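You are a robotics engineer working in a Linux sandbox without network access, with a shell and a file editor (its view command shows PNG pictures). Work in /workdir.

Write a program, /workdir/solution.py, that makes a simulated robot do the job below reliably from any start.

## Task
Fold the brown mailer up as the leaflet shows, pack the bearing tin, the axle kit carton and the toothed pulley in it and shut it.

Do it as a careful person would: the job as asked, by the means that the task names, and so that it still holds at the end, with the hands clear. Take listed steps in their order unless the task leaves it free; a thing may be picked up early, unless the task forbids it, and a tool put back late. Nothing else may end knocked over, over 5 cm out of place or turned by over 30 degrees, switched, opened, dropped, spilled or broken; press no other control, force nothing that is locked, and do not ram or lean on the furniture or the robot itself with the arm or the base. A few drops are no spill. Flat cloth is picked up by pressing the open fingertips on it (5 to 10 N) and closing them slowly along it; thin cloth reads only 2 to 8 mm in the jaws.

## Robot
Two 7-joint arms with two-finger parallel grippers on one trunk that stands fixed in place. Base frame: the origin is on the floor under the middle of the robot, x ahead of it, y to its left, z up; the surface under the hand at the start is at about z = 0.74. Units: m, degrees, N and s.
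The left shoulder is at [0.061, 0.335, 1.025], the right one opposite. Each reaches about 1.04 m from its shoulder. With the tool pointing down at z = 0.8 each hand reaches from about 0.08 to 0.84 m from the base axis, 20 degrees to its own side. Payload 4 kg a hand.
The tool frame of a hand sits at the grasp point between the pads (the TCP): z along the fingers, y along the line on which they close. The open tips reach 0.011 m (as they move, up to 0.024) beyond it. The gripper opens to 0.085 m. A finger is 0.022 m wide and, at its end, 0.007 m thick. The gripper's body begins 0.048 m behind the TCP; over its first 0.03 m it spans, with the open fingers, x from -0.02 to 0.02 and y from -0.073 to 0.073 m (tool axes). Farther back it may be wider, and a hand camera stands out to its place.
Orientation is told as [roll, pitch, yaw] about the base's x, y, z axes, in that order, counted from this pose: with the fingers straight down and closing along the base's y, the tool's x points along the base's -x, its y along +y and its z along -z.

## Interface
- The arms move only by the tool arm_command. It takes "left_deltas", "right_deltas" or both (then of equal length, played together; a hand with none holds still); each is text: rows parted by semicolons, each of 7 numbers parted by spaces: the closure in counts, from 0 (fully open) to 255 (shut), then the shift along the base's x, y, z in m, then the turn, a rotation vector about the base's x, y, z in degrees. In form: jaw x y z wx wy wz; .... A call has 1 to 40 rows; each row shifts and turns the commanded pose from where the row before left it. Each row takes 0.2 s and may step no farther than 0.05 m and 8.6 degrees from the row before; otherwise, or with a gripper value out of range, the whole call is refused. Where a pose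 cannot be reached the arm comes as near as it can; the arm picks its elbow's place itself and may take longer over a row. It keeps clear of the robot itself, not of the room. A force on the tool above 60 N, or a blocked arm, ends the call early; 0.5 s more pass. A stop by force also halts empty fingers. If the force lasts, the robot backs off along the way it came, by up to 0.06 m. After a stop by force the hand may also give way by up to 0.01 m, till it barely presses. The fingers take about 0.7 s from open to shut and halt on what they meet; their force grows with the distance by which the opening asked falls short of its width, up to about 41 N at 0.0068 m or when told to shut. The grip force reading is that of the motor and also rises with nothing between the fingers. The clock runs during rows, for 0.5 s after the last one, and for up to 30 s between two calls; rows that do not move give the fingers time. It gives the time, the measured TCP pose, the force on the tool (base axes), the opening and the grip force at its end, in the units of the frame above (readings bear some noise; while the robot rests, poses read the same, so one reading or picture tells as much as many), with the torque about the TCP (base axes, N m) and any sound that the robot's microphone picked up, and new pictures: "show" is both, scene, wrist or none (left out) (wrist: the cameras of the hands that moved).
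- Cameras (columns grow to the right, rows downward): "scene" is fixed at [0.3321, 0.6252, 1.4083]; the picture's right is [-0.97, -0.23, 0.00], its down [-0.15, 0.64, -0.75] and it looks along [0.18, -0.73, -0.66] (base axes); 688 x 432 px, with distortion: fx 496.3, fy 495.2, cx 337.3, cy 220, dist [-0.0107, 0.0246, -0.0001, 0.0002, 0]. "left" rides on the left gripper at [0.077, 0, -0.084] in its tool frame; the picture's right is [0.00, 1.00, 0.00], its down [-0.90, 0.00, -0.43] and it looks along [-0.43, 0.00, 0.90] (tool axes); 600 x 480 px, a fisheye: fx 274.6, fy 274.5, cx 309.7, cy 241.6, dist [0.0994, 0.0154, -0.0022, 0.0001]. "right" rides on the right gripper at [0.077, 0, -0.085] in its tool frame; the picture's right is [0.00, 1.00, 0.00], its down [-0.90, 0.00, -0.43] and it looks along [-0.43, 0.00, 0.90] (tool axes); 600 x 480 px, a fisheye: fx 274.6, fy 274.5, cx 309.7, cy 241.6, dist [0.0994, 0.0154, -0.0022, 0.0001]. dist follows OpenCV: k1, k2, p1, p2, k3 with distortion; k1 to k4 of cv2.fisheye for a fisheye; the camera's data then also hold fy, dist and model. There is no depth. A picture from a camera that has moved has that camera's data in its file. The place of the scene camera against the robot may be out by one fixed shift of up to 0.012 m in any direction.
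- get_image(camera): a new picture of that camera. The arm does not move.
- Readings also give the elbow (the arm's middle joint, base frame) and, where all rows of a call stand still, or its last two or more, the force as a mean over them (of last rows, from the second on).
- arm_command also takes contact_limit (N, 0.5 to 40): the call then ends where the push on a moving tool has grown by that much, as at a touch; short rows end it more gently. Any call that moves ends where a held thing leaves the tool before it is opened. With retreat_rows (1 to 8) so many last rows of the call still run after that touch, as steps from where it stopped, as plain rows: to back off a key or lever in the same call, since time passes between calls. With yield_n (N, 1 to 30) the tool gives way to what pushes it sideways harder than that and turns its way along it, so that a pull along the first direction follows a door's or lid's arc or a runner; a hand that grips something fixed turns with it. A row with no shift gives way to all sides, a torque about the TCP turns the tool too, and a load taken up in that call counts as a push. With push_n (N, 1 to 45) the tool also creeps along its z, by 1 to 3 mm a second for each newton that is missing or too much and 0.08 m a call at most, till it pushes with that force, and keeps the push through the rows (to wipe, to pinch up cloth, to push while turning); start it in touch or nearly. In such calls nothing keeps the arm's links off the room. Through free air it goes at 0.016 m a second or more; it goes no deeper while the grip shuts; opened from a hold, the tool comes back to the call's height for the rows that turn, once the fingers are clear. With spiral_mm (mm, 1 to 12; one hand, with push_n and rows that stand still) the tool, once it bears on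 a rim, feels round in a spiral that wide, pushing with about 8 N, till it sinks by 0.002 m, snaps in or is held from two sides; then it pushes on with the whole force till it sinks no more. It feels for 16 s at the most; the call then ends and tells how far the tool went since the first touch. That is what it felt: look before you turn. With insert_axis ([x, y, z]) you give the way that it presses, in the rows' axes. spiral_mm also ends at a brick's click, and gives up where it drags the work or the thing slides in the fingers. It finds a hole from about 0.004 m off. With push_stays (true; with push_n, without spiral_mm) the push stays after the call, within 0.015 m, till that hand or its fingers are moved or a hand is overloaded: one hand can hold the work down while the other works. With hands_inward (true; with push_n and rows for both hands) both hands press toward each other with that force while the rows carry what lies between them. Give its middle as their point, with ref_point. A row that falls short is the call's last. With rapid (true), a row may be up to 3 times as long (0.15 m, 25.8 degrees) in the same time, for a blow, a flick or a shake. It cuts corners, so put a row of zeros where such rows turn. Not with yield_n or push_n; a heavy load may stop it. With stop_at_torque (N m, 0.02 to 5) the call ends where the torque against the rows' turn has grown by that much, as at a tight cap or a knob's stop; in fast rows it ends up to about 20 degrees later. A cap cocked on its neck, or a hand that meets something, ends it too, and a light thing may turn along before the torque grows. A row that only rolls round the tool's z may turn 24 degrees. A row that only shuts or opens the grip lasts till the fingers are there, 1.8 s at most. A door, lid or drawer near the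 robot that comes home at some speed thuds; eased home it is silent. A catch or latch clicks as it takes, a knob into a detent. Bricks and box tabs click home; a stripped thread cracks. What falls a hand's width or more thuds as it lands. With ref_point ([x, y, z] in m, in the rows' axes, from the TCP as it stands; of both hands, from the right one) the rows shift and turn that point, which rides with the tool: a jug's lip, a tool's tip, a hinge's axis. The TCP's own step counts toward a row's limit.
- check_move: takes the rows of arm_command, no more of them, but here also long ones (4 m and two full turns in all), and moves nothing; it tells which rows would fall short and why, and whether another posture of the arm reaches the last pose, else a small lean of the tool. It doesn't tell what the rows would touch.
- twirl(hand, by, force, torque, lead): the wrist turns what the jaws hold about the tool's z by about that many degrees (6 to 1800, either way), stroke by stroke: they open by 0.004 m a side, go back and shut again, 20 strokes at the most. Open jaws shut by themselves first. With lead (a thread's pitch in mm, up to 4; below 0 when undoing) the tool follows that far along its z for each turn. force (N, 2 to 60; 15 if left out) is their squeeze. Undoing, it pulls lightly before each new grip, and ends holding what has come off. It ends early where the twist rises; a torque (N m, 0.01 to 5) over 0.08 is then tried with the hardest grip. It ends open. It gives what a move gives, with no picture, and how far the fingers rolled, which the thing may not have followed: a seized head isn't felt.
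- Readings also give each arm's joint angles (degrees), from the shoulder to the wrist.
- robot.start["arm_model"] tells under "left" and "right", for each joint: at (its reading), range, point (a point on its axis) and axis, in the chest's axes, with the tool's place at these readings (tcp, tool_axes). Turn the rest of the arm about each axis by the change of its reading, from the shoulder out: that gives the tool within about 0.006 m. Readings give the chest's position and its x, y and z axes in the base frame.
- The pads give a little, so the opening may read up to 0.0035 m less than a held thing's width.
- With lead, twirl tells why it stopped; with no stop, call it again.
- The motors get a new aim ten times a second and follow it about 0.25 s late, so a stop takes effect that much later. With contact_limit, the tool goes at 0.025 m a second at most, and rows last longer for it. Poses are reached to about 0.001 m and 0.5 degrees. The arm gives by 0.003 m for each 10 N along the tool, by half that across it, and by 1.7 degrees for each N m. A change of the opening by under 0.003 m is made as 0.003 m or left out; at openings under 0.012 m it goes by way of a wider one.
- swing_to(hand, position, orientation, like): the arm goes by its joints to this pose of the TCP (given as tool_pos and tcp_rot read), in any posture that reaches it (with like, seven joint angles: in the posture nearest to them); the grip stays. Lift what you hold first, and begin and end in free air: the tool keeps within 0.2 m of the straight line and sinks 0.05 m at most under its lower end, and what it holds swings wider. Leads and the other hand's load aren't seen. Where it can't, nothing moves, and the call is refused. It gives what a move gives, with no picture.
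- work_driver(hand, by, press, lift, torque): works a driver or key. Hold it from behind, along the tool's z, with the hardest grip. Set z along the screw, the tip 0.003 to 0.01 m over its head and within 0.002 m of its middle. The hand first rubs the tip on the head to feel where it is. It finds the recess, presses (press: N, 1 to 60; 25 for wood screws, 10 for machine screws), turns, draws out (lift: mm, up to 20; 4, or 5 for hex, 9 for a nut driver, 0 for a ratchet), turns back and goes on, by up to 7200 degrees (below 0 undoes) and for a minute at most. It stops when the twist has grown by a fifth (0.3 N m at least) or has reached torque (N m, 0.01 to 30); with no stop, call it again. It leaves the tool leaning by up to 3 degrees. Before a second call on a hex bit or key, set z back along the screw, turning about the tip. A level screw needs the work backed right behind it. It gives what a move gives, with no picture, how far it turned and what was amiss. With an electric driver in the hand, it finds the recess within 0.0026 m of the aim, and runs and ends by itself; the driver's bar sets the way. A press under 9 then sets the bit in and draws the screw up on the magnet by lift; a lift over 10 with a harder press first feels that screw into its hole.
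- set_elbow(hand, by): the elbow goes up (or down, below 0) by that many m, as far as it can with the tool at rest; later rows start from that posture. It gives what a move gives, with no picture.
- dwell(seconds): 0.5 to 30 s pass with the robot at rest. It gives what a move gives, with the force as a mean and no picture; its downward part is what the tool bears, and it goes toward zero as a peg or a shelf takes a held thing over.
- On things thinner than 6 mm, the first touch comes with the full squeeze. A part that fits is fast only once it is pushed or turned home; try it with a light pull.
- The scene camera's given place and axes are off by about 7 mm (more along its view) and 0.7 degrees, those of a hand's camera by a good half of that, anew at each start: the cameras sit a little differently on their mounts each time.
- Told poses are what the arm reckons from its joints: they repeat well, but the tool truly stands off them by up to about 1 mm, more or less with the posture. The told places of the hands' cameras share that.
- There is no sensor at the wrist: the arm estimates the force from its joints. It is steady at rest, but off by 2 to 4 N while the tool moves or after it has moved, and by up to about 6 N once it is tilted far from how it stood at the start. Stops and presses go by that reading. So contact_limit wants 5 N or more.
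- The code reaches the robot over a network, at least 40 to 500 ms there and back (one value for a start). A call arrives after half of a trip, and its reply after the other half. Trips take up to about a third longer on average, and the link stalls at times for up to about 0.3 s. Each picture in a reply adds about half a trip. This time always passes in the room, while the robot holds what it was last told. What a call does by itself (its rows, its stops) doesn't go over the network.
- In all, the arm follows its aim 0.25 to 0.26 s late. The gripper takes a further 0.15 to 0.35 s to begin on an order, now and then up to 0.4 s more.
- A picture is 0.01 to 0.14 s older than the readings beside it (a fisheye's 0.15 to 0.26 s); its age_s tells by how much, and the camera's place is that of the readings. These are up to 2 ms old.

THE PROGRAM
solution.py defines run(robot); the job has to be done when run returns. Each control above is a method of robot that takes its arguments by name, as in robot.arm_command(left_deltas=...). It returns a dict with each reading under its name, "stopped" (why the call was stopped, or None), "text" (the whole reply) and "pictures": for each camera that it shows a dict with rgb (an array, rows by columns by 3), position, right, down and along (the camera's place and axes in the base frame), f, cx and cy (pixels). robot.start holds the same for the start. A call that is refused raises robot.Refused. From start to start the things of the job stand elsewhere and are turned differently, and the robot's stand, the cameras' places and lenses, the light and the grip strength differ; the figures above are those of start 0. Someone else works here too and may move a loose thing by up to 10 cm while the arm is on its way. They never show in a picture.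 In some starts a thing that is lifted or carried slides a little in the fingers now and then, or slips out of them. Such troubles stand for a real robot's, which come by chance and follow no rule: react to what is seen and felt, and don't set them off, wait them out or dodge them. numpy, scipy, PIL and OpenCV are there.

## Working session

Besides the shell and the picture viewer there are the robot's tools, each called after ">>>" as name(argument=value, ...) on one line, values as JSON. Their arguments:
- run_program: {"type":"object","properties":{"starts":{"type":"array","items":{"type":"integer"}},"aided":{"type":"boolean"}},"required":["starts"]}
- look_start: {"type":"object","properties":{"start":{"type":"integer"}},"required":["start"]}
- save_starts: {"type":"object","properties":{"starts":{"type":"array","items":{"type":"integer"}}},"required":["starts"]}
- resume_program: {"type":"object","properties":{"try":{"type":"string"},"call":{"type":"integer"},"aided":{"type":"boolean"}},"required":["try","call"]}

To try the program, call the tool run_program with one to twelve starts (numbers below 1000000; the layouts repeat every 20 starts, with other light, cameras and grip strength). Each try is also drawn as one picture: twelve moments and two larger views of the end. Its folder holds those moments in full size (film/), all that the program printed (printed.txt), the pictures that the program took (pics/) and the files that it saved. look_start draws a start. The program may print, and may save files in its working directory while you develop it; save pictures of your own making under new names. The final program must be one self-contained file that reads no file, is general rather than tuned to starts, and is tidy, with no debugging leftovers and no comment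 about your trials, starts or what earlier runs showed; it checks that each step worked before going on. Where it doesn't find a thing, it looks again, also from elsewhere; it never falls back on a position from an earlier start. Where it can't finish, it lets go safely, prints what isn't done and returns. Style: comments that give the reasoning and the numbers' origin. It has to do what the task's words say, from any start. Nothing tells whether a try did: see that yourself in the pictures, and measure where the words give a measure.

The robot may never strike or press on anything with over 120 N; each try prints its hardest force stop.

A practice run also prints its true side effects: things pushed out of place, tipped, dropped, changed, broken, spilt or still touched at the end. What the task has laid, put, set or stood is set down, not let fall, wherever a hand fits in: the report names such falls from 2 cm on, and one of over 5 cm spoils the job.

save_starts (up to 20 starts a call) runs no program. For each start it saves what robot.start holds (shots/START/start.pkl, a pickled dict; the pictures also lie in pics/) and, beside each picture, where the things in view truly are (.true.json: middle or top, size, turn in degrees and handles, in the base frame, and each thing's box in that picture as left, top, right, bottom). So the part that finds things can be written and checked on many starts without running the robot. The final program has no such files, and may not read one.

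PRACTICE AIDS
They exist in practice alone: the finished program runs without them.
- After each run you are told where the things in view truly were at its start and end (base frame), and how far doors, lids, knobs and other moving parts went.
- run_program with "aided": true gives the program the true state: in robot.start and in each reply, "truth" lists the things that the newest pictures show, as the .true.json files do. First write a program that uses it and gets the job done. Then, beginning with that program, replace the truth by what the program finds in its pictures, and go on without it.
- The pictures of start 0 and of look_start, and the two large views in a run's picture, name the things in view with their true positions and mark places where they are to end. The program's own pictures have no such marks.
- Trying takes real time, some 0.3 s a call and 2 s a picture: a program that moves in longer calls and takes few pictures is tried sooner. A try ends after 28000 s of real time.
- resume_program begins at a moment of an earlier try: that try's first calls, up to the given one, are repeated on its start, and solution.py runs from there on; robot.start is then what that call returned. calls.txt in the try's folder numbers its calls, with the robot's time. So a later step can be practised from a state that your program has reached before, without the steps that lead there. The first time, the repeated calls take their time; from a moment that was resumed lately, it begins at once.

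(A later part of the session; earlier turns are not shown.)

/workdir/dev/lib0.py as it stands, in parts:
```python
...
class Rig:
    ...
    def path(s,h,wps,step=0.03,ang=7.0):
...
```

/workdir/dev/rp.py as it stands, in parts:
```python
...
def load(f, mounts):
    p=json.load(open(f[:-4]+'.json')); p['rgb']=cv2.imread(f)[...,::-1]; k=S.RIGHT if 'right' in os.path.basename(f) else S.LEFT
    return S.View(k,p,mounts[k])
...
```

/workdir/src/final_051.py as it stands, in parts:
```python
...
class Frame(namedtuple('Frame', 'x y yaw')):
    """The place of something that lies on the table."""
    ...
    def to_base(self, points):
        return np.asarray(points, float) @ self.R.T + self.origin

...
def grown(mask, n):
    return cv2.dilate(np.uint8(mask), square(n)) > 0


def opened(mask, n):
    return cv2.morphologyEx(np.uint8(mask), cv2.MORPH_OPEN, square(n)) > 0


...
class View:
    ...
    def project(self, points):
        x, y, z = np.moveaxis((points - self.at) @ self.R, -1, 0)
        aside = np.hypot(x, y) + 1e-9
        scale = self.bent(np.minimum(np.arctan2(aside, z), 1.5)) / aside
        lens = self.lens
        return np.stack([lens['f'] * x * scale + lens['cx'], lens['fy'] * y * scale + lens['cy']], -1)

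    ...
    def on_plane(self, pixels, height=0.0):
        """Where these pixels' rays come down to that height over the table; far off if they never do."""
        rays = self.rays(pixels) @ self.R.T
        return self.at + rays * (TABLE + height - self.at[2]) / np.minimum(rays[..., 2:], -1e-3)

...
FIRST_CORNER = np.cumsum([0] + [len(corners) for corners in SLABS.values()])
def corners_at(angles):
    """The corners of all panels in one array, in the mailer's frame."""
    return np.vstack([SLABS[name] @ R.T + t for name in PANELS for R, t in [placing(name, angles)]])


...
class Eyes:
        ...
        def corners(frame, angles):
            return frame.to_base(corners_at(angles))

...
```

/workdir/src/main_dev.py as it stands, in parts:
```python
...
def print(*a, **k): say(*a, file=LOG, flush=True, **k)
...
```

```bash
cd /workdir; sed -n 430,860p src/p5_job.py
```

```text
        print('edge', down[2].round(1), self.felt(RIGHT).tip - start.tip, self.arms.force(RIGHT))  # DEV
        by_friction = [ear_lift(e, a, np.interp(a, [20, 43], [5.3, 3])).shifted(down * max(0, 1 - a / 10))
                       for a in (1, 2, 4, 6, 9, 12, 16, 20, 25, 30, 36, 43, 43)]
        from_under = [ear_lift(e, a, under=12).slow(7) for a in range(16, 91, 6)]
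        between = [ear_lift(e, 43, -8).slow(8), ear_lift(e, 25, -8).slow(8), from_under[0].shifted(10 * U)]
        if self.go(RIGHT, *by_friction, *between, *from_under, contact_limit=25):
            raise Trouble('the fingertip did not get under the card')
        print('lifted', self.arms.gap(RIGHT), self.arms.force(RIGHT))  # DEV

    def take_ear(self, e):
        """The right hand grips the right ear of an end wall, as a handle for it; the left one pins the blank."""
        angles = self.box.angles
        if angles[wall(e)] < 20:
            self.hold_down(LEFT, pressing(-38, e * 88, W - 0.5 * U, U, 40.0), 60 + 3 * angles[wall(e)])
            angles[wall(e)] = 0
            self.look()
            self.lift_ear(e)
            self.go(RIGHT, ear_grip(e, 0, 88, 36, 12), ear_grip(e, 0, 80, 36, 4), *[ear_grip(e, 0)] * 3)
            self.withdraw(LEFT)
            self.go(LEFT, flap_hold(LEFT).raised_to(60))
            self.press(LEFT, flap_hold(LEFT), 22)
        else:  # a wall that is part way up holds its ear out already
            self.hold_down(LEFT, flap_hold(LEFT))
            ready = ear_grip(e, angles[wall(e)], max(angles[ear(RIGHT, e)], 65 - angles[wall(e)]), 50)
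            self.go(RIGHT, ready.drawn_back(70).raised_to(140), ready.drawn_back(70), ready.slow(15),
                    *[ready._replace(gap=0)] * 3)
        if self.arms.gap(RIGHT) < CARD / 2:
            raise Trouble('the ear of the %s could not be gripped' % wall(e))

    def raise_wall(self, e):
        """Card springs back to about 0.58 of the angle it was held at, so the wall is held at 146 degrees."""
        self.get_ready(wall(e), ear(LEFT, e), ear(RIGHT, e))
        if self.box.angles[wall(e)] > 76:
            return
        self.take_ear(e)
        self.go(RIGHT, *[ear_grip(e, a) for a in np.linspace(0, 146, 31) if a >= self.box.angles[wall(e)]])
        self.arms.wait(20)
        self.go(RIGHT, *[ear_grip(e, a) for a in np.linspace(146, 88, 13)])
        self.box.angles.update({wall(e): 88, ear(LEFT, e): -8, ear(RIGHT, e): 0})
        if self.arms.gap(RIGHT) < CARD / 2:
            raise Trouble('the ear of the %s slipped out of the fingers' % wall(e))
        self.withdraw(LEFT)
        self.look(hands=[LEFT])
        grip = self.told(RIGHT)
        self.carry_back(RIGHT)
        self.go(RIGHT, *[grip.with_gap(30)] * 2, grip.with_gap(30).drawn_back(80))
        self.withdraw(RIGHT)
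        self.look(wall(e), ear(LEFT, e), ear(RIGHT, e))
        if self.box.angles[wall(e)] < 76:
            raise Trouble('the %s does not stay up' % wall(e))

    def fold_ear(self, k, e):
        """Pushed nearly flat on its wall and held, an ear springs back to a little over 90 degrees."""
        angles = self.box.angles
        for attempt in range(3):
            first = angles[wall(e)]
            start = ear_push(k, e, first, -10, 14)
            self.go(k, start.drawn_back(75).raised_to(140), start.drawn_back(75).slow(28), start.slow(20))
            # The push also takes the wall back to about 72 degrees.
            stroke = np.linspace(-10, 168 + 5 * attempt, 24)
            poses = [ear_push(k, e, np.interp(a, [90, 160], [first, min(first, 74)]), a) for a in stroke]
            self.go(k, *poses)
            self.arms.wait(10)
            self.go(k, *poses[:10:-1], poses[11].drawn_back(90))
            angles.update({wall(e): min(first, 74), ear(k, e): 95})
            self.withdraw(k)
            self.look(wall(e), ear(k, e))
            if angles[ear(k, e)] > 84:
                return
        raise Trouble('the %s does not stay in' % ear(k, e))

    def true_back_wall(self, k):
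        """Under 84 degrees an ear's corner stands so high that a side wall cannot be rolled over it."""
        angles = self.box.angles
        for top in (94, 97, 100):
            if angles[wall(BACK)] > 84:
                return
            first = angles[wall(BACK)] - 4
            start = back_nudge(k, first, 8)
            beside = start.shifted(110 * k * U + 10 * W)
            self.go(k, beside.raised_to(160), beside, start.slow(25),
                    *[back_nudge(k, a) for a in np.linspace(first, top, 8)])
            self.arms.wait(2)
            end = back_nudge(k, 80)
            self.go(k, end.slow(8), beside.slow(30))
            angles[wall(BACK)] = 87
            self.withdraw(k)
            self.look(wall(BACK))
        if angles[wall(BACK)] < 82:
            raise Trouble('the back wall does not stand upright')

    def fold_ears(self, k):
        self.get_ready(*map(wall, END), *[ear(k, e) for e in END])
        self.hold_down(-k, flap_hold(-k))
        for e in END:
            if self.box.angles[ear(k, e)] < 84:
                self.look(wall(e))
                self.fold_ear(k, e)
        if k == LEFT:
            self.true_back_wall(k)
        self.withdraw(-k)

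    def take_front_wall(self, k):
        """Grips the front wall as it leans and sets it upright."""
        angles = self.box.angles
        for _ in range(4):
            ready = front_grip(k, angles[wall(FRONT)], 34)
            self.go(k, ready.drawn_back(60).raised_to(140), *[ready.drawn_back(60)] * 2)
            self.arms.settle(k)
            if self.look() > 4:
                continue
            self.go(k, ready.slow(20), *[front_grip(k, angles[wall(FRONT)])] * 3)
            if CARD / 2 < self.arms.gap(k) < 2 * CARD:
                # A little short of upright it leaves the inner wall room to swing past.
                goal = 87 if angles[side_panels(RIGHT)[1]] > 80 else 85
                self.go(k, *[front_grip(k, a) for a in np.linspace(angles[wall(FRONT)], goal, 4)])
                angles[wall(FRONT)] = goal
                return
            self.go(k, ready, ready, ready.drawn_back(60))
            self.withdraw(k)
            self.look(wall(FRONT))
        raise Trouble('the front wall could not be gripped')

    def leave_front_wall(self, k):
        self.go(k, *[front_grip(k, self.box.angles[wall(FRONT)], gap) for gap in (0, 30, 30)])
        self.withdraw(k)

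    def pinch_side(self, k):
        """Closes the fingers on both walls, low down, so that the tabs scrape over the base to their slots."""
        for gap, u in ((38, 92), (28, 92), (20, 91), (0, 84)):
            self.go(k, *[side_pinch(k, 0, 14, gap, u)] * 2)
        for _ in range(4):
            self.arms.wait(0.5)
            print('pinch', self.arms.gap(k))  # DEV
            if self.arms.gap(k) < 2.3 * CARD:  # it should read outer wall, ears and inner wall
                raise Trouble('the fingers missed the %s side wall' % SIDE[k])
            if self.arms.gap(k) < 4 * CARD:
                return
            # The tabs have jammed on the base. Rocking the hand outward lifts the inner wall off it.
            self.go(k, *[side_pinch(k, -6, 14, 26, 92)] * 2)
            self.go(k, *[side_pinch(k, -6, 14, 0, 81)] * 2, *[side_pinch(k, a, 15, 0, 83) for a in (-2, 2, 6, 9, 4, 0)])
        raise Trouble('the tabs of the %s side wall jam on the base' % SIDE[k])

    def press_home(self, k):
        """The fingers keep the walls together, but loosely, while the palm presses the wall top down.

        A slot leaves its tab only a millimetre of play, so the inner finger also draws the inner
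        wall against the ears; 6 mm of give in the arm make about 8 N.
        """
        middle = self.felt(k).tip[0]
        for outward, gap in ((6, 11), (9, 10.6), (2, 10.2)):
            above = side_press(middle + k * outward, 21, gap)
            self.go(k, *[self.told(k).with_gap(gap + 0.5)] * 2, above.slow(8), above)
            self.go(k, above.shifted(-26 * W).slow(1), contact_limit=40)
            print('home', self.arms.gap(k), self.arms.force(k), self.felt(k).tip, self.arms.heard)  # DEV
            if 'click' in self.arms.heard:
                break
        # The tabs click before the wall top is level; with the fingers open it goes down the rest of the way.
        free = side_press(middle, 21, 26)
        self.go(k, side_press(middle, 21, gap).slow(5), free, free)
        if 'click' in self.arms.heard:
            self.go(k, free.shifted(-26 * W).slow(1), contact_limit=35)
            print('home2', self.arms.gap(k), self.arms.force(k), self.felt(k).tip)  # DEV
            self.go(k, free.slow(8))

    def fork_side(self, k):
        """Gets under the flat side flap, raises the outer wall and bends the inner one over till it lies level."""
        hold, scoop = self.told(-k), side_scoop(k)
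        self.box.angles[side_panels(k)[0]] = 40
        # Tipped by 8.5 degrees, the box lifts the far end of the flap by 45 mm.
        self.go_both({-k: [tipping(-k, hold, a) for a in np.linspace(1, 8.5, 5)],
                      k: [scoop.drawn_back(55).raised_to(130), scoop.drawn_back(55)]})
        self.go(k, scoop.slow(10), scoop)
        self.go_both({-k: [tipping(-k, hold, a) for a in (6, 4, 2, 0)] + [hold.shifted(-2 * W)],
                      k: [side_fork(k, 40, 0).with_gap(0).slow(6)]})
        self.go(k, *[side_fork(k, 40, 0)] * 4,
                *[side_fork(k, a, b) for a, b in zip(range(40, 90, 7), (2, 5, 8, 10, 12, 13, 14, 15))],
                *[side_fork(k, 90, b) for b in (25, 35, 45, 55, 65, 75, 83, 90)])

    def fork_curled_side(self, k):
        """The same for a flap that has been rolled before and has sprung part way back."""
        sprung = 95 - self.box.angles[side_panels(k)[0]]
        poses = [tipping(k, side_fork(k, 90, 90), a) for a in np.linspace(sprung, 0, 8)]
        self.go(k, poses[0].drawn_back(70).raised_to(140), poses[0].drawn_back(70), poses[0].slow(15), *poses)

    def roll_side(self, k):
        """Raises an outer side wall, rolls the inner one over the ears and presses its tabs into the slots."""
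        angles, names = self.box.angles, side_panels(k)
        shapes = [dict(zip(names, shape)) for shape in SIDE_SHAPES]
        if angles[names[0]]:
            self.eyes.choose_shape(self.eyes.pictures(), shapes)
        self.get_ready(*map(wall, END))
        self.take_front_wall(-k)
        if angles[names[0]]:  # it has been worked on before
            self.eyes.choose_shape(self.eyes.pictures([k]), shapes)
        if angles[names[0]] > 80:
            self.go(k, side_pinch(k, 0, 140, 38, 104), side_pinch(k, 0, 30, 38, 104).slow(20))
        else:
            fork = self.fork_curled_side if angles[names[1]] > 30 else self.fork_side
            fork(k)
            self.go(k, *[side_pinch(k, lean, w) for lean, w in ((32, 46), (24, 44), (16, 42), (9, 37))],
                    *[side_pinch(k, 4, 24, 48)] * 2)
        self.arms.heard = ''
        self.pinch_side(k)
        self.go(-k, front_grip(-k, 90).shifted(-2 * W).slow(3))
        angles.update(dict.fromkeys(names + [ear(k, e) for e in END] + [wall(FRONT)], 90))
        self.press_home(k)
        self.withdraw(k)
        self.leave_front_wall(-k)
        self.look(*map(wall, END))
        if 'click' not in self.arms.heard:
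            raise Trouble('the tabs of the %s side wall did not click home' % SIDE[k])

    # ------------------------------------------------------------ packing and shutting

    def put_in(self, item):
        """Carries a thing low to the side of the box, lifts it over the wall and sets it down in its slot."""
        slot = SLOTS[item.name]
        k = self.pick(item, slot.forward)
        shut = self.arms.told[k]
        R = rot(V, -np.sign(slot.u) * slot.inward) @ axes(W - V * tan(slot.forward), -V)
        # The thing is tilted with the hand; its lower edge is to end 1 mm over the floor.
        centre = np.array([slot.u, slot.v, CARD + 1 + item.width / 2 * sin(slot.inward) + item.height / 2])
        there = Pose(centre + R @ shut.R.T @ (shut.tip - item.frame.origin - W * item.height / 2), R, shut.gap)
        # It comes down clear of its neighbour and of the back wall, and is slid the last 4 mm.
        down, above = there.shifted(-4 * V + 3 * W), there.drawn_back(90)
        above = above.shifted((there.tip[1] - above.tip[1] + slot.entry - slot.v) * V)
        beside = above._replace(tip=np.array([k * 190, -25, 42]))
        way = [shut.shifted(28 * W).slow(14), beside.in_base(self.box.frame).slow(30)]
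        lost = self.arms.move({k: way}, carrying=True)
        if not lost and self.holds(k, item):
            self.look(hands=[-k])
            low = down.shifted(0.3 * (above.tip - down.tip))
            if not self.go(k, beside.raised_to(above.tip[2]), above, low.slow(21), carrying=True):
                self.go(k, down.slow(5), there.shifted(2 * W).slow(3), there.slow(2), carrying=True, contact_limit=7)
        item.frame = Frame(*self.arms.told[k].tip[:2], item.frame.yaw)
        self.release(k, item.width + 6)
        self.go(k, self.told(k).drawn_back(max(10, 115 - self.told(k).tip[2])).slow(20))
        self.withdraw(k)

    def look_inside(self, item):
        """Looks straight down on that thing's slot; returns the (u, v) of each thing that lies in the box."""
        k = -int(np.sign(SLOTS[item.name].u))
        self.look()
        self.go(k, *[overlooking(k)] * 2)
        view, = self.eyes.pictures([k])
        self.withdraw(k)
        places = {thing: place_inside(view, thing, self.box.frame) for thing in self.items}
        print('inside', *places.values())  # DEV
        return {thing: place for thing, place in places.items() if place is not None}

    def slide_to_slot(self, item, u, v):
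        slot, k = SLOTS[item.name], LEFT if u > 0 else RIGHT
        hold = rim_hold(-k)  # else the box slides along
        self.go(-k, viewing(-k)._replace(R=hold.R), hold.shifted(50 * W), hold.shifted(10 * W),
                hold.shifted(-5 * W).slow(4))
        up = W - U * (u + slot.u) / 250 - V * (max(v, slot.v) + 20) / 115  # leaning away from wall and lid
        start = pressing(u, v, up, -V, w=CARD + item.height)
        self.drag(k, start, start.tip + (slot.u - u) * U + (slot.v - v) * V)
        self.withdraw(-k)

    def pack(self, item):
        self.get_ready()
        for _ in range(5):
            if not self.over_floor(item.frame.origin):
                self.put_in(item)
            places = self.look_inside(item)
            if item in places:
                break
            self.search(item)
        else:
            raise Trouble('the %s did not get into the box' % item.name)
        item.packed = True
        # A thing that slid in the fingers, or was pushed by the next one, may not lie in its slot.
        for _ in range(3):
            astray = [thing for thing, place in places.items() if not SLOTS[thing.name].holds(*place)]
            if not astray:
                return
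            self.slide_to_slot(astray[0], *places[astray[0]])
            places = self.look_inside(astray[0])

    def hold_side(self, k):
        """Grips a side wall, so that the box stays put while the other hand pushes on its lid."""
        for _ in range(4):
            self.go(k, *[wall_pinch(k, 30).drawn_back(100)] * 2)
            if self.look(hands=[-k]) < 4:
                break
        self.go(k, wall_pinch(k, 30).slow(20), *[wall_pinch(k)] * 2)
        if not 2 * CARD < self.arms.gap(k) < 4 * CARD:
            raise Trouble('the fingers missed the %s side wall' % SIDE[k])

    def leave_side(self, k):
        self.go(k, *[wall_pinch(k, 30)] * 2, wall_pinch(k, 30).drawn_back(100))
        self.withdraw(k)

    def fold_tuck_flap(self):
        """Held at 115 degrees the flap keeps about 66, and so enough spring to press on the front wall later."""
        angles = self.box.angles
        self.get_ready('lid', 'tuck flap')
        self.hold_side(LEFT)
        self.look('lid', hands=[RIGHT])
        grip = partial(tuck_grip, RIGHT, angles['lid'])
        ready = grip(angles['tuck flap'], 40)
        beside = ready.drawn_back(100)
        self.go(RIGHT, beside._replace(R=axes(U + W, V)), beside, ready.slow(25), *[grip(angles['tuck flap'])] * 3)
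        if self.arms.gap(RIGHT) < CARD / 2:
            raise Trouble('the fingers missed the tuck flap')
        self.go(RIGHT, *map(grip, np.linspace(angles['tuck flap'], 115, 17)))
        print('creased', self.arms.gap(RIGHT), self.arms.force(RIGHT), self.arms.force(LEFT)); self.eyes.peek()  # DEV
        self.arms.wait(10)
        self.go(RIGHT, *map(grip, range(110, 69, -8)), *[grip(68, 30)] * 2, grip(68, 30).drawn_back(100))
        angles['tuck flap'] = 66
        self.withdraw(RIGHT)
        self.leave_side(LEFT)
        self.look('lid', 'tuck flap')
        if angles['tuck flap'] < 50:
            raise Trouble('the tuck flap does not stay bent')

    def fold_wing(self, k):
        """One finger sweeps the wing round, then the hand squeezes it toward the lid.

        An opening of 19.5 mm holds it at 154 degrees, from which it springs back to just over 90.
        """
        angles = self.box.angles
        self.get_ready('lid', wing(k))
        self.hold_side(-k)
        self.look('lid', hands=[k])
        sweep = [wing_push(k, angles, a) for a in range(0, 136, 9)]
        behind = wing_push(k, angles, 0, 16)
        self.go(k, behind.drawn_back(70).raised_to(150), behind.drawn_back(70), behind.slow(25), *sweep)
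        squeeze = [wing_pinch(k, angles, gap).slow(4) for gap in (52, 44, 36, 28, 19.5)]
        self.go(k, *squeeze, squeeze[-1])
        print('wing gap', self.arms.gap(k)); self.eyes.peek()  # DEV
        self.arms.wait(8)
        self.go(k, *squeeze[-2::-1], *sweep[:9:-1], sweep[10].drawn_back(100))
        angles[wing(k)] = 92
        self.withdraw(k)
        self.leave_side(-k)
        self.look('lid', wing(k))
        if angles[wing(k)] < 84:
            raise Trouble('the %s does not stay in' % wing(k))

    def tuck_in(self, bend):
        """One hand brings the lid down, squeezes the tuck flap under it and lowers that behind the front wall.

        Bent by 118 degrees the flap's end passes 13 mm inside the wall; past 125 it may jam between the wings.
        """
        angles = self.box.angles
        self.hold_down(LEFT, rim_pin(LEFT), 110)
        self.look('lid', 'tuck flap', hands=[RIGHT])
        first, half_shut = angles['lid'], max(45, angles['lid'])
        astride = lid_finger(RIGHT, first, 12, -18, OPEN, 12)
        self.go(RIGHT, self.told(RIGHT).raised_to(250), astride.raised_to(250), astride.slow(20),
                *[lid_finger(RIGHT, first + part * (half_shut - first), 12 + 16 * part, -18, OPEN).slow(8)
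                  for part in np.linspace(0, 1, 10)])
        print('half', self.arms.force(RIGHT), self.arms.force(LEFT)); self.eyes.peek()  # DEV
        # The jaws follow their orders later than the arm does, so the squeeze goes in small steps.
        squeeze = [tuck_squeeze(RIGHT, half_shut, a) for a in np.linspace(angles['tuck flap'] - 8, bend, 20)]
        self.go(RIGHT, *[squeeze[0]] * 3, *squeeze, squeeze[-1])
        print('bent', self.arms.gap(RIGHT), squeeze[-1].gap, self.arms.force(RIGHT)); self.eyes.peek()  # DEV
        self.go(RIGHT, *[tuck_squeeze(RIGHT, lid, bend) for lid in np.linspace(half_shut, 66, 8)])
        print('tucked', self.arms.gap(RIGHT), self.arms.force(RIGHT)); self.eyes.peek()  # DEV
        # The front finger lets go while the back one keeps the lid going down.
        self.go(RIGHT, *[lid_finger(RIGHT, lid, 45, lean, gap)
                         for lid, lean, gap in ((67, 22, 54), (68, 14, 62), (69, 7, 70), (70, 0, 70))])
        print('freed', self.arms.force(RIGHT)); self.eyes.peek()  # DEV
        self.go(RIGHT, *[lid_finger(RIGHT, lid, 45, 0, 70) for lid in range(73, 89, 3)], contact_limit=20)
        print('down', self.arms.force(RIGHT)); self.eyes.peek()  # DEV
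        self.withdraw(RIGHT)
        self.withdraw(LEFT)
        # Inside, the flap's friction keeps the lid down; outside, both spring back.
        self.eyes.choose_shape(self.eyes.pictures(), [{'lid': 86, 'tuck flap': 90}, {'lid': 72, 'tuck flap': 100},
                                                      {'lid': 46, 'tuck flap': 68}])
        self.look('lid')

    def press_lid(self, force):
        """Presses the lid down on the rim, and returns whether it stays there."""
        angles = self.box.angles
        above = lid_press(RIGHT, angles, 25)
        self.go(RIGHT, self.told(RIGHT).raised_to(170), above.raised_to(170), above, lid_press(RIGHT, angles).slow(8),
                *[lid_press(RIGHT, {**angles, 'lid': a}) for a in np.linspace(angles['lid'], 90, 5)])
        self.bear_down(RIGHT, force)
        # Card that is held for a while loses some of its spring.
        self.arms.wait(15)
        print('lid', self.felt(RIGHT).tip, self.arms.force(RIGHT))  # DEV
        is_down = self.felt(RIGHT).tip[2] < RIM + 3
        self.withdraw(RIGHT)
        self.arms.wait(5)
        angles.update({'lid': 90, 'tuck flap': 90})
        self.look('lid')
        return is_down and angles['lid'] > 85

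    def shut(self):
        """A lid under 64 degrees has its tuck flap outside. Each new try bends the flap more and presses harder."""
        angles = self.box.angles
        self.get_ready('lid')
        for bend, force in ((120, 10), (124, 16), (128, 22)):
            if angles['lid'] < 64:
                self.tuck_in(bend)
            if angles['lid'] >= 64 and self.press_lid(force):
                return
        raise Trouble('the lid does not stay shut')

    def attempt(self, step):
        """Each step begins by seeing how far it has got, so one that fails can simply be begun again."""
        for tries in range(4):
            try:
                if tries:
                    self.let_go()
                return step()
            except Trouble as trouble:
                if tries == 3:
                    raise
                print('Beginning a step again: %s.' % trouble)

    def steps(self):
        """The leaflet's order."""
        return [('find the things', self.survey),
                ('lay the blank square', self.square_up),
                *[('raise the ' + wall(e), partial(self.raise_wall, e)) for e in END],
                *[('fold the %s ears in' % SIDE[k], partial(self.fold_ears, k)) for k in SIDE],
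                *[('roll the %s side wall in' % SIDE[k], partial(self.roll_side, k)) for k in SIDE],
                *[('pack the ' + item.name, partial(self.pack, item)) for item in self.items],
                ('fold the tuck flap', self.fold_tuck_flap),
                *[('fold the ' + wing(k), partial(self.fold_wing, k)) for k in SIDE],
                ('shut the lid', self.shut)]
```

```bash
cd /workdir; ls runs | sed 's/_start.*//' | uniq -c | tr '\n' ' '; ls shots | tr '\n' ' '; df -h . | tail -1; cat /tmp/c.py; cat /tmp/replay.out | tail -3; cat runs/051_start84/replay.txt
```

```text
      1 002       1 003       1 004       1 005       1 006       1 007       1 008       1 009       1 010       1 011       1 012       1 013       1 014       1 015       1 016       1 017       1 018       1 019       1 020       1 021       1 022       1 023       1 024       1 025       1 026       1 027       1 028      12 029       4 030       1 031       1 032       1 033       1 034       1 035       1 036       4 037       1 038       4 039       8 040       1 041       1 042       8 043       4 044       1 045       1 046       1 047       8 048       1 049      12 050      12 051 0 1 10 1000 1001 1002 1003 1004 1005 1006 1007 1008 1009 1010 1011 1012 1013 1014 1015 1016 1017 1018 1019 11 12 13 14 15 16 17 18 19 2 3 4 5 6 7 8 9 /dev/vda        252G  5.4G   76G   7% /
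import sys; sys.path.insert(0,'/workdir/dev')
from rp import *
ims=[]
for f in sys.argv[1:]:
    v=load(f,{1:np.zeros(6),-1:np.zeros(6)}); im=cv2.imread(f)
    rgb=cv2.GaussianBlur(np.float32(im[...,::-1]),(0,0),.7)+4; red,blue,light=np.log(rgb[...,0]/rgb[...,1]),np.log(rgb[...,2]/rgb[...,1]),rgb.mean(2)
    x,y=np.moveaxis(v.on_plane(v.pixels)[...,:2],-1,0); ahead=(abs(x-500)<150)&(abs(y)<600); grey=ahead&(abs(red-blue+.1)<.3)&(abs(red+blue)<.3)&(light>70)
    print(f[-26:],grey.sum(),'ref %.2f %.2f'%((red-v.red).mean(),(blue-v.blue).mean()),'%.0f'%(light/v.light).mean(), np.histogram((red-blue)[light>70],np.arange(-.4,1.21,.1))[0]//100)
    m=im//3; m[v.card]=(0,128,255); m[v.table]=(255,255,255); m[grey]=(0,255,0); ims.append(np.vstack([im,m])[::2,::2])
cv2.imwrite('/tmp/a.png',np.hstack(ims))
runs/051_start94 58 The mailer is folded, packed and shut.
runs/051_start95 57 The mailer is folded, packed and shut.
runs/050_start72 57 The mailer is folded, packed and shut.
043 square_up<run 0.7% (434 15 -4)
052 square_up<run 0.4% (396 -2 -88)
054 get_ready<raise_wall 0.4% (396 -2 -88) BW=-0 RBE=0 LBE=-1
058 hold_down<take_ear 0.6% (396 -2 -88)
062 take_ear<raise_wall 0.1% (396 -3 -88)
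085 raise_wall<run 0.1% (396 -5 -88)
090 raise_wall<run 0.7% (471 0 -90) BW=86 RBE=-1 LBE=-8
094 get_ready<raise_wall 0.1% (471 0 -90) FW=-0 RFE=1 LFE=0
097 hold_down<take_ear 0.8% (471 1 -90)
102 take_ear<raise_wall 2.2% (472 -1 -90)
122 raise_wall<run 0.1% (472 -2 -90)
127 raise_wall<run 0.0% (471 -1 -90) FW=87 RFE=1 LFE=-8
129 get_ready<fold_ears 0.0% (471 -1 -90) BW=82 FW=87 RBE=-2 RFE=1
132 hold_down<fold_ears 0.0% (471 0 -90)
136 fold_ears<run 0.2% (471 -1 -90) BW=83
145 fold_ear<fold_ears 0.2% (471 -1 -90) BW=65 RBE=95
147 fold_ears<run 0.2% (471 -1 -90) FW=87
156 fold_ear<fold_ears 0.3% (472 -1 -90) FW=70 RFE=95
160 get_ready<fold_ears 0.1% (472 -3 -90) BW=65 FW=70 LBE=-9 LFE=-8
163 hold_down<fold_ears 0.0% (472 -3 -90)
168 fold_ears<run 0.5% (473 -1 -90) BW=65
176 fold_ear<fold_ears 0.5% (471 0 -90) BW=62 LBE=94
178 fold_ears<run 0.4% (471 0 -90) FW=69
186 fold_ear<fold_ears 0.4% (472 1 -90) FW=69 LFE=92
193 true_back_wall<fold_ears 0.5% (471 1 -90) BW=85
197 get_ready<roll_side 0.1% (471 0 -90) BW=86 FW=70
201 take_front_wall<roll_side 0.0% (472 -0 -90)
227 roll_side<run 0.0% (472 1 -90) BW=88 FW=91
229 get_ready<roll_side 0.0% (472 1 -90) BW=88 FW=91
232 take_front_wall<roll_side 0.2% (472 2 -90)
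258 roll_side<run 0.0% (472 -0 -90) BW=89 FW=90
260 get_ready<pack 0.0% (472 -0 -90)
269 put_in<pack 0.0% (473 0 -90)
275 look_inside<pack 0.0% (472 -0 -90)
281 get_ready<pack 0.0% (472 -0 -90)
291 put_in<pack 0.0% (472 -0 -90)
298 look_inside<pack 0.0% (472 -0 -90)
303 get_ready<pack 0.0% (472 -0 -90)
311 put_in<pack 0.0% (472 -0 -90)
318 look_inside<pack 0.0% (472 -0 -90)
323 get_ready<fold_tuck_flap 0.0% (472 -0 -90) lid=1 TF=-1
326 hold_side<fold_tuck_flap 0.0% (473 0 -90)
328 fold_tuck_flap<run 0.0% (472 -0 -90) lid=-0
337 fold_tuck_flap<run 0.0% (472 -1 -90) lid=1 TF=67
339 get_ready<fold_wing 0.0% (472 -1 -90) lid=1 RLW=0
342 hold_side<fold_wing 0.0% (472 -1 -90)
344 fold_wing<run 0.0% (472 -2 -90) lid=1
353 fold_wing<run 0.0% (472 -3 -90) lid=-1 RLW=91
355 get_ready<fold_wing 0.0% (472 -3 -90) lid=-1 LLW=0
358 hold_side<fold_wing 0.0% (472 -4 -90)
360 fold_wing<run 0.0% (471 -6 -89) lid=-1
369 fold_wing<run 0.0% (470 -7 -89) lid=-2 LLW=92
371 get_ready<shut 0.0% (470 -7 -89) lid=-2
374 hold_down<tuck_in 0.0% (471 -6 -89)
378 tuck_in<shut 0.0% (471 -10 -89) lid=-1 TF=71
389 tuck_in<shut 0.0% (472 -14 -89) lid=84
397 press_lid<shut 0.0% (472 -13 -89) lid=90
The mailer is folded, packed and shut.
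```

```bash
cd /workdir; cat > /tmp/s1.py <<'EOF'
import sys, glob, json, os, pickle
os.environ['SOL']='/workdir/src/final_051.py'
sys.path.insert(0,'/workdir/dev')
from rp import *
def raw(f):
    im=cv2.imread(f)[...,::-1]
    rgb=cv2.GaussianBlur(np.float32(im),(0,0),.7)+4
    return rgb,np.log(rgb[...,0]/rgb[...,1]),np.log(rgb[...,2]/rgb[...,1]),rgb.mean(2)
for run in sorted(glob.glob('runs/04[0348]_*')+glob.glob('runs/05*')):
    out=[]
    for h in ('right','left'):
        fs=[f for f in sorted(glob.glob(run+'/pics/*%s.png'%h)) if '/000' not in f][:3]
        row=[]
        for f in fs[::2]:
            v=load(f,{1:np.zeros(6),-1:np.zeros(6)}); rgb,red,blue,light=raw(f)
            x,y=np.moveaxis(v.on_plane(v.pixels)[...,:2],-1,0)
            zone=(x>300)&(x<640)&(abs(y)<400)
            c=S.opened(zone&(v.warmth>0.3)&(abs(v.hue+50)<18)&(v.light>.3),7)
            if c.sum()<2000: row.append('-'); continue
            row.append('L%3.0f w%.2f/%.2f h%.0f'%((light/v.light).mean(),*np.percentile(v.warmth[c],[5,50]),np.median(v.hue[c])))
        out.append('%s %+.2f %+.2f '%(h[0],(red-v.red).mean(),(blue-v.blue).mean())+' '.join(row))
    print(run[5:8],run.split('start')[1],' | '.join(out),flush=True)
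EOF
OMP_NUM_THREADS=1 python /tmp/s1.py
```

```text
040 48 r -0.16 +0.10 L180 w0.47/0.50 h-54 L190 w0.47/0.51 h-54 | l -0.08 +0.08 L185 w0.47/0.50 h-54 L169 w0.47/0.51 h-54
040 49 r -0.06 +0.04 L181 w0.43/0.48 h-56 L180 w0.42/0.47 h-57 | l -0.05 +0.05 L191 w0.45/0.49 h-56 L200 w0.42/0.46 h-57
040 50 r +0.01 +0.01 L149 w0.39/0.45 h-59 L157 w0.40/0.45 h-59 | l -0.01 -0.01 L196 w0.39/0.45 h-59 L201 w0.39/0.45 h-59
040 51 r -0.03 +0.03 L183 w0.44/0.49 h-55 L194 w0.41/0.47 h-58 | l -0.07 +0.04 L171 w0.45/0.51 h-54 L185 w0.45/0.49 h-55
040 52 r -0.02 +0.01 L176 w0.47/0.52 h-55 L145 w0.48/0.53 h-55 | l -0.02 +0.00 L160 w0.47/0.53 h-55 L163 w0.49/0.53 h-54
040 53 r +0.05 -0.07 L158 w0.43/0.53 h-55 L146 w0.41/0.53 h-55 | l -0.03 -0.02 L178 w0.44/0.53 h-55 L155 w0.44/0.54 h-55
040 54 r -0.02 +0.02 L165 w0.46/0.49 h-56 L159 w0.46/0.50 h-56 | l -0.01 +0.01 L178 w0.45/0.49 h-56 L188 w0.45/0.50 h-55
040 55 r -0.05 +0.03 L173 w0.48/0.52 h-54 L159 w0.48/0.52 h-54 | l -0.07 +0.03 L185 w0.47/0.52 h-54 L184 w0.48/0.52 h-54
043 56 r -0.05 +0.03 L147 w0.44/0.52 h-54 L144 w0.40/0.53 h-54 | l -0.04 +0.01 L156 w0.46/0.52 h-54 L139 w0.46/0.53 h-54
043 57 r -0.09 +0.05 L149 w0.47/0.53 h-54 L140 w0.47/0.53 h-54 | l -0.13 +0.06 L161 w0.48/0.52 h-53 L166 w0.46/0.52 h-53
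043 58 r -0.08 +0.05 L168 w0.45/0.50 h-54 L155 w0.45/0.51 h-54 | l -0.06 +0.03 L163 w0.45/0.51 h-54 L184 w0.45/0.51 h-53
043 59 r -0.03 -0.02 L194 w0.42/0.48 h-57 L183 w0.43/0.49 h-57 | l -0.02 -0.04 L212 w0.40/0.47 h-59 L200 w0.40/0.47 h-58
043 60 r +0.00 -0.03 L153 w0.47/0.53 h-55 L144 w0.46/0.54 h-55 | l +0.00 -0.05 L151 w0.48/0.54 h-55 L140 w0.48/0.54 h-55
043 61 r -0.05 -0.00 L164 w0.46/0.53 h-55 L144 w0.47/0.54 h-55 | l -0.00 -0.02 L153 w0.48/0.54 h-55 L165 w0.47/0.54 h-55
043 62 r +0.03 -0.04 L157 w0.49/0.52 h-56 L148 w0.48/0.53 h-56 | l +0.00 -0.04 L175 w0.48/0.52 h-56 L149 w0.48/0.53 h-55
043 63 r -0.02 -0.07 L146 w0.43/0.54 h-56 L131 w0.41/0.54 h-55 | l -0.01 -0.05 L167 w0.45/0.54 h-55 L166 w0.44/0.54 h-55
044 56 r -0.05 +0.03 L147 w0.44/0.53 h-54 L144 w0.40/0.53 h-54 | l -0.04 +0.01 L156 w0.46/0.52 h-54 L139 w0.46/0.53 h-54
044 60 r +0.00 -0.03 L153 w0.47/0.53 h-55 L144 w0.46/0.54 h-55 | l +0.00 -0.05 L151 w0.48/0.54 h-55 L140 w0.48/0.54 h-55
044 62 r +0.03 -0.04 L157 w0.49/0.52 h-56 L148 w0.48/0.53 h-56 | l +0.00 -0.04 L175 w0.48/0.52 h-56 L149 w0.48/0.53 h-55
044 63 r -0.02 -0.07 L146 w0.43/0.54 h-56 L131 w0.41/0.54 h-55 | l -0.01 -0.05 L167 w0.45/0.54 h-55 L166 w0.43/0.54 h-55
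048 64 r -0.02 -0.01 L188 w0.43/0.49 h-56 L160 w0.47/0.51 h-56 | l -0.04 -0.01 L160 w0.47/0.51 h-56 L163 w0.47/0.51 h-55
048 65 r -0.00 -0.00 L161 w0.47/0.52 h-55 L151 w0.47/0.52 h-55 | l -0.02 -0.00 L173 w0.48/0.52 h-55 L170 w0.47/0.52 h-55
048 66 r -0.00 +0.00 L150 w0.44/0.53 h-54 L142 w0.39/0.53 h-55 | l -0.05 +0.02 L202 w0.44/0.52 h-54 L168 w0.44/0.53 h-54
048 67 r -0.05 +0.01 L152 w0.45/0.52 h-54 L152 w0.47/0.52 h-54 | l -0.03 -0.01 L186 w0.45/0.52 h-54 L177 w0.47/0.52 h-54
048 68 r -0.04 +0.01 L156 w0.49/0.54 h-55 L154 w0.49/0.54 h-55 | l -0.06 +0.03 L149 w0.48/0.54 h-54 L158 w0.48/0.53 h-54
048 69 r -0.02 +0.00 L160 w0.47/0.52 h-54 L145 w0.48/0.52 h-54 | l -0.03 +0.01 L155 w0.47/0.52 h-54 L168 w0.46/0.52 h-54
048 70 r -0.08 +0.08 L145 w0.46/0.52 h-54 L144 w0.47/0.53 h-54 | l -0.13 +0.11 L158 w0.47/0.52 h-53 L163 w0.46/0.52 h-53
048 71 r -0.03 -0.00 L175 w0.48/0.52 h-55 L163 w0.48/0.53 h-55 | l +0.00 -0.02 L157 w0.47/0.53 h-55 L153 w0.48/0.53 h-55
050 72 r -0.01 -0.01 L158 w0.48/0.53 h-55 L135 w0.48/0.54 h-55 | l -0.02 +0.00 L152 w0.47/0.54 h-55 L164 w0.49/0.54 h-55
050 73 r -0.02 +0.02 L146 w0.44/0.54 h-55 L127 w0.42/0.54 h-55 | l -0.04 +0.01 L155 w0.44/0.53 h-54 L145 w0.43/0.54 h-55
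050 74 r -0.06 +0.03 L165 w0.48/0.52 h-55 L166 w0.49/0.53 h-55 | l -0.06 +0.02 L150 w0.49/0.53 h-54 L160 w0.49/0.53 h-54
050 75 r +0.01 -0.01 L144 w0.49/0.53 h-55 L134 w0.49/0.54 h-55 | l -0.02 +0.00 L147 w0.48/0.54 h-55 L159 w0.49/0.54 h-55
050 76 r -0.02 +0.01 L150 w0.43/0.53 h-55 L143 w0.38/0.53 h-55 | l -0.04 +0.04 L137 w0.46/0.53 h-55 L153 w0.45/0.53 h-55
050 77 r -0.01 +0.05 L149 w0.47/0.53 h-55 L138 w0.48/0.53 h-55 | l -0.01 +0.01 L180 w0.47/0.52 h-55 L179 w0.47/0.52 h-55
050 78 r -0.02 -0.02 L157 w0.47/0.52 h-55 L147 w0.46/0.53 h-55 | l -0.02 -0.00 L162 w0.46/0.53 h-54 L167 w0.47/0.53 h-54
050 79 r -0.02 -0.00 L171 w0.49/0.53 h-55 L169 w0.49/0.54 h-55 | l -0.02 -0.00 L146 w0.49/0.54 h-55 L147 w0.50/0.54 h-55
050 80 r +0.01 -0.01 L156 w0.46/0.51 h-55 L144 w0.46/0.52 h-55 | l +0.00 -0.03 L190 w0.46/0.51 h-55 L165 w0.47/0.51 h-55
050 81 r -0.08 +0.03 L145 w0.45/0.51 h-54 L122 w0.45/0.52 h-54 | l -0.05 +0.02 L175 w0.46/0.51 h-54 L156 w0.46/0.52 h-54
050 82 r -0.04 +0.02 L142 w0.49/0.53 h-55 L142 w0.48/0.53 h-55 | l -0.01 +0.04 L174 w0.48/0.52 h-54 L156 w0.49/0.53 h-54
050 83 r -0.06 +0.03 L147 w0.42/0.52 h-54 L148 w0.40/0.52 h-54 | l -0.03 +0.01 L148 w0.45/0.53 h-54 L151 w0.44/0.53 h-54
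051 84 r -0.00 -0.04 L158 w0.49/0.54 h-56 L134 w0.50/0.54 h-56 | l -0.08 -0.01 L164 w0.50/0.54 h-55 L153 w0.51/0.55 h-55
051 85 r +0.00 -0.03 L175 w0.44/0.48 h-57 L173 w0.42/0.48 h-57 | l -0.00 -0.00 L174 w0.44/0.48 h-57 L189 w0.45/0.49 h-56
051 86 r -0.02 +0.02 L155 w0.43/0.53 h-55 L149 w0.40/0.53 h-55 | l +0.02 +0.01 L159 w0.45/0.53 h-55 L160 w0.45/0.53 h-55
051 87 r -0.02 -0.02 L187 w0.40/0.45 h-61 L174 w0.45/0.49 h-57 | l +0.01 -0.01 L175 w0.43/0.49 h-56 L179 w0.46/0.50 h-56
051 88 r +0.02 -0.03 L175 w0.43/0.47 h-58 L189 w0.41/0.48 h-57 | l +0.00 -0.02 L220 w0.41/0.50 h-56 L215 w0.42/0.50 h-57
051 89 r -0.00 -0.01 L144 w0.49/0.54 h-55 L150 w0.49/0.54 h-55 | l -0.00 -0.03 L157 w0.48/0.54 h-55 L154 w0.48/0.54 h-55
051 90 r -0.00 -0.02 L166 w0.42/0.47 h-58 L171 w0.42/0.48 h-58 | l -0.06 +0.02 L179 w0.42/0.47 h-58 L175 w0.43/0.48 h-57
051 91 r -0.00 -0.01 L169 w0.46/0.50 h-55 L168 w0.46/0.51 h-55 | l -0.01 +0.01 L181 w0.46/0.51 h-55 L177 w0.46/0.51 h-55
051 92 r -0.01 +0.01 L169 w0.48/0.53 h-55 L148 w0.49/0.54 h-55 | l +0.06 -0.07 L169 w0.47/0.54 h-55 L153 w0.50/0.54 h-55
051 93 r -0.04 -0.03 L146 w0.43/0.53 h-54 L147 w0.40/0.53 h-54 | l -0.09 +0.03 L161 w0.44/0.53 h-54 L162 w0.41/0.53 h-54
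051 94 r +0.01 -0.06 L153 w0.49/0.53 h-55 L125 w0.49/0.54 h-55 | l -0.01 -0.04 L158 w0.49/0.53 h-55 L168 w0.49/0.54 h-55
051 95 r -0.07 +0.06 L162 w0.48/0.52 h-54 L151 w0.48/0.52 h-53 | l -0.09 +0.08 L169 w0.47/0.52 h-53 L176 w0.48/0.52 h-53
```

```bash
cd /workdir; cat > /tmp/s2.py <<'EOF'
import sys, glob, json, os, pickle
os.environ['SOL']='/workdir/src/final_051.py'
sys.path.insert(0,'/workdir/dev')
from rp import *
def sil(v,corners):
    m=np.zeros(v.pixels.shape[:2],np.uint8)
    for a,b in zip(S.FIRST_CORNER,S.FIRST_CORNER[1:]):
        c=corners[a:b]; n=len(c)//2
        for ring in (c[:n],c[n:]):
            pts=np.vstack([np.linspace(ring[i],ring[(i+1)%n],8) for i in range(n)])
            cv2.fillPoly(m,[np.int32(np.round(v.project(pts)))],1)
    return m>0
if __name__=='__main__':
  bins=np.arange(.1,.91,.05); print(np.int32(np.round(bins*100)))
  for run in sys.argv[1:]:
    looks=pickle.load(open(run+'/looks.pkl','rb')); hin=0;hout=0; hue=0
    for L in looks[::2]:
        if not L['ok']: continue
        for f in L['files']:
            v=load(f,L['mounts']); m=sil(v,S.Frame(*L['frame2']).to_base(S.corners_at(L['angles2'])))
            x,y=np.moveaxis(v.on_plane(v.pixels)[...,:2],-1,0); zone=(x>L['bounds'][0]+6)&(x<L['bounds'][1])&(abs(y)<560)&(v.light>.12)
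            inside=~S.grown(~m,7)&zone; outside=~S.grown(m,9)&zone
            ok=abs(v.hue+50)<18
            hin=hin+np.histogram(v.warmth[inside&ok],bins)[0]; hout=hout+np.histogram(v.warmth[outside&S.opened(ok,3)],bins)[0]
            hue=hue+np.histogram(v.hue[inside&(v.warmth>.3)],np.arange(-80,-29,5))[0]
    print(run); print(' in ',np.int32(1000*hin/hin.sum())); print(' out',np.int32(1000*hout/hin.sum())); print(' hue -80..-30',np.int32(1000*hue/hue.sum()),flush=True)
EOF
OMP_NUM_THREADS=1 python /tmp/s2.py runs/051_start{84,85,87,88,90,91,93}; tail -3 /tmp/replay.out
```

```text
[10 15 20 25 30 35 40 45 50 55 60 65 70 75 80 85 90]
runs/051_start84
 in  [  3   5   5   3   2   2   3   8 298 359 114  81  57  33  17   4]
 out [346  99  28  14   7   3   2   1   0   0   0   0   0   0   0   0]
 hue -80..-30 [  3   1   0   1 492 488  10   1   0   0]
runs/051_start85
 in  [  1   3   4   3   2   3  22 182 342 147  85  72  56  37  23   9]
 out [320  87  25  13   8   4   2   0   0   0   0   0   0   0   0   0]
 hue -80..-30 [  3   1   6  26 441 508  10   1   0   0]
runs/051_start87
 in  [  1   3   3   4   3   3  13 172 380 137  77  78  60  38  16   4]
 out [287  97  30  17  17  18   6   1   0   0   0   0   0   0   0   0]
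 hue -80..-30 [  3   2   6  19 482 470  11   2   1   0]
runs/051_start88
 in  [  4   5   4   3   3  23 114 242 197 120  75  88  68  32  11   4]
 out [286  95  28  15  12   9   5   2   0   0   0   0   0   0   0   0]
 hue -80..-30 [  3   9  46 105 415 395  20   1   0   0]
runs/051_start90
 in  [  2   4   5   3   2   3  28 283 245 135  84  68  56  43  23   9]
 out [247  95  26  14  14  10   4   1   0   0   0   0   0   0   0   0]
 hue -80..-30 [  3   1   1  24 526 411  27   2   0   0]
runs/051_start91
 in  [  2   5   5   3   2   2   5  68 432 155 106 108  62  25  10   3]
 out [345  92  24  12   9   8   2   0   0   0   0   0   0   0   0   0]
 hue -80..-30 [  3   1   0   2 313 658  16   1   0   0]
runs/051_start93
 in  [  3   5   4   2   1   2   3   9 357 288 121  65  55  45  22  10]
 out [185  55  16  10   9   7   3   1   0   0   0   0   0   0   0   0]
 hue -80..-30 [  3   1   0   3 378 595  15   1   0   0]
runs/050_start74 57 The mailer is folded, packed and shut.
runs/050_start75 57 The mailer is folded, packed and shut.
runs/050_start76 57 The mailer is folded, packed and shut.
```

```bash
cd /workdir; cat > /tmp/s3.py <<'EOF'
import sys; sys.path.insert(0,'/tmp')
from s2 import *
ims=[]
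for run in sys.argv[1:]:
    looks=pickle.load(open(run+'/looks.pkl','rb')); cand=[]
    for L in looks[::2]:
        if not L['ok']: continue
        for f in L['files']:
            v=load(f,L['mounts']); m=sil(v,S.Frame(*L['frame2']).to_base(S.corners_at(L['angles2'])))
            x,y=np.moveaxis(v.on_plane(v.pixels)[...,:2],-1,0); zone=(x>L['bounds'][0]+6)&(x<L['bounds'][1])&(abs(y)<560)&(v.light>.12)
            outside=~S.grown(m,9)&zone
            bad=outside&S.opened((abs(v.hue+53)<18)&(v.warmth>.30),3)
            cand.append((bad.sum(),f,v,bad,m))
    cand.sort(key=lambda c:-c[0]); print([c[0] for c in cand[:12]], cand[0][4].sum())
    n,f,v,bad,m=cand[0]; im=cv2.imread(f); w=cv2.applyColorMap(np.uint8(np.clip(v.warmth/.6,0,1)*255),cv2.COLORMAP_JET)
    im2=im.copy(); im2[bad]=(0,0,255)
    ims.append(cv2.resize(np.vstack([im2,w]),None,fx=.7,fy=.7))
cv2.imwrite('/tmp/a.png',np.hstack(ims))
EOF
OMP_NUM_THREADS=1 python /tmp/s3.py runs/051_start{87,88,90}
```

```text
[np.int64(23384), np.int64(20048), np.int64(16049), np.int64(11998), np.int64(10203), np.int64(8202), np.int64(2085), np.int64(2025), np.int64(1657), np.int64(1645), np.int64(1540), np.int64(1482)] 122379
[np.int64(11985), np.int64(10692), np.int64(5872), np.int64(5411), np.int64(4448), np.int64(3653), np.int64(1208), np.int64(992), np.int64(945), np.int64(823), np.int64(806), np.int64(801)] 89265
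[np.int64(22753), np.int64(17020), np.int64(4923), np.int64(3874), np.int64(3843), np.int64(3804), np.int64(3078), np.int64(1227), np.int64(1187), np.int64(950), np.int64(847), np.int64(815)] 115838
```

View /tmp/a.png

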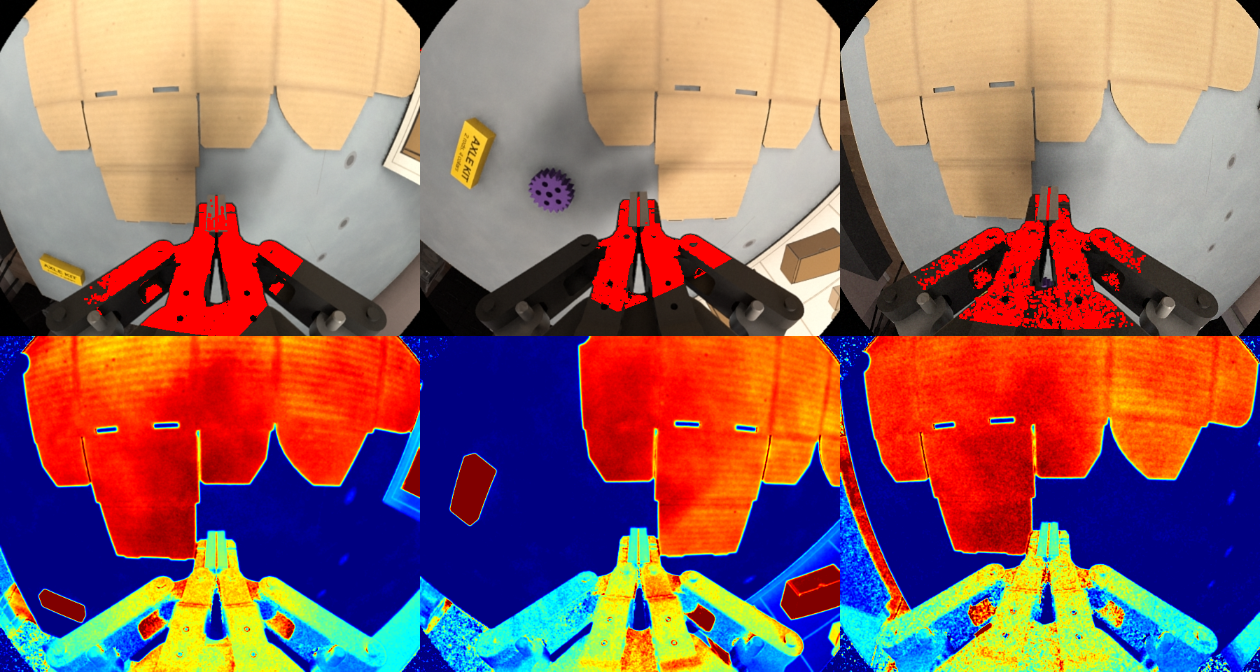

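```bash
cd /workdir; cat > /tmp/s4.py <<'EOF'
import sys; sys.path.insert(0,'/tmp')
from s2 import *
wb=np.arange(.2,.91,.05); lb=np.array([.12,.2,.3,.4,.5,.6,.7,.8,.9,1,1.1,1.2,1.6])
hin=hout=0
for run in sys.argv[1:]:
    looks=pickle.load(open(run+'/looks.pkl','rb'))
    for L in looks[::2]:
        if not L['ok']: continue
        for f in L['files']:
            v=load(f,L['mounts']); m=sil(v,S.Frame(*L['frame2']).to_base(S.corners_at(L['angles2'])))
            x,y=np.moveaxis(v.on_plane(v.pixels)[...,:2],-1,0); zone=(x>L['bounds'][0]+6)&(x<L['bounds'][1])&(abs(y)<560)
            ok=S.opened(abs(v.hue+53)<18,3)&zone
            inside=~S.grown(~m,7)&ok; outside=~S.grown(m,9)&ok
            hin=hin+np.histogram2d(v.light[inside],v.warmth[inside],[lb,wb])[0]; hout=hout+np.histogram2d(v.light[outside],v.warmth[outside],[lb,wb])[0]
print('     ',np.int32(np.round(wb*100)))
for h in (hin,hout):
    print()
    for l,r in zip(lb,h): print('%.2f'%l,' '.join('%4d'%x for x in 1e4*r/hin.sum()))
EOF
OMP_NUM_THREADS=1 python /tmp/s4.py runs/051_start{85,87,88,90,93,84}
```

```text
      [20 25 30 35 40 45 50 55 60 65 70 75 80 85 90]

0.12    4    6    5    3    2    1    1    1    2    3    4    6    8    8
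0.20   16   16    7    7    8    7   10    9   16   25   31   31   27   21
0.30    2    1    1    1    2    3   26   89  175  179  108   90   68   28
0.40    1    0    0    0    1    4   39  212  156  212  247  209   77   11
0.50    3    0    0    1    2    4   28  125  127  200  167   46    6    0
0.60    3    1    1    1    2    6   45  114  141  123   33    2    0    0
0.70    2    1    1    2    4   10   84  179  145   18    1    0    0    0
0.80    1    1    1    2    4   12  222  379  104    0    0    0    0    0
0.90    0    0    1    3    7  102  642  391   33    0    0    0    0    0
1.00    0    0    1   18  150  730 1219  313   26    0    0    0    0    0
1.10    0    0    0   13   77  444  585  114    1    0    0    0    0    0
1.20    0    0    0   26   74  193  142   40    0    0    0    0    0    0

0.12   75   44   37   37   23    9    3    1    0    0    0    0    0    0
0.20  109   54   60   47   16    5    1    0    0    0    0    0    0    0
0.30   39   29    8    2    0    0    0    0    0    0    0    0    0    0
0.40    2    2    3    1    0    0    0    0    0    0    0    0    0    0
0.50    2    2    1    0    0    0    0    0    0    0    0    0    0    0
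0.60    1    1    0    0    0    0    0    0    0    0    0    0    0    0
0.70    0    0    0    0    0    0    0    0    0    0    0    0    0    0
0.80    0    0    0    0    0    0    0    0    0    0    0    0    0    0
0.90    0    0    0    0    0    0    0    0    0    0    0    0    0    0
1.00    0    0    0    0    0    0    0    0    0    0    0    0    0    0
1.10    0    0    0    0    0    0    0    0    0    0    0    0    0    0
1.20    0    0    0    0    0    0    0    0    0    0    0    0    0    0
```

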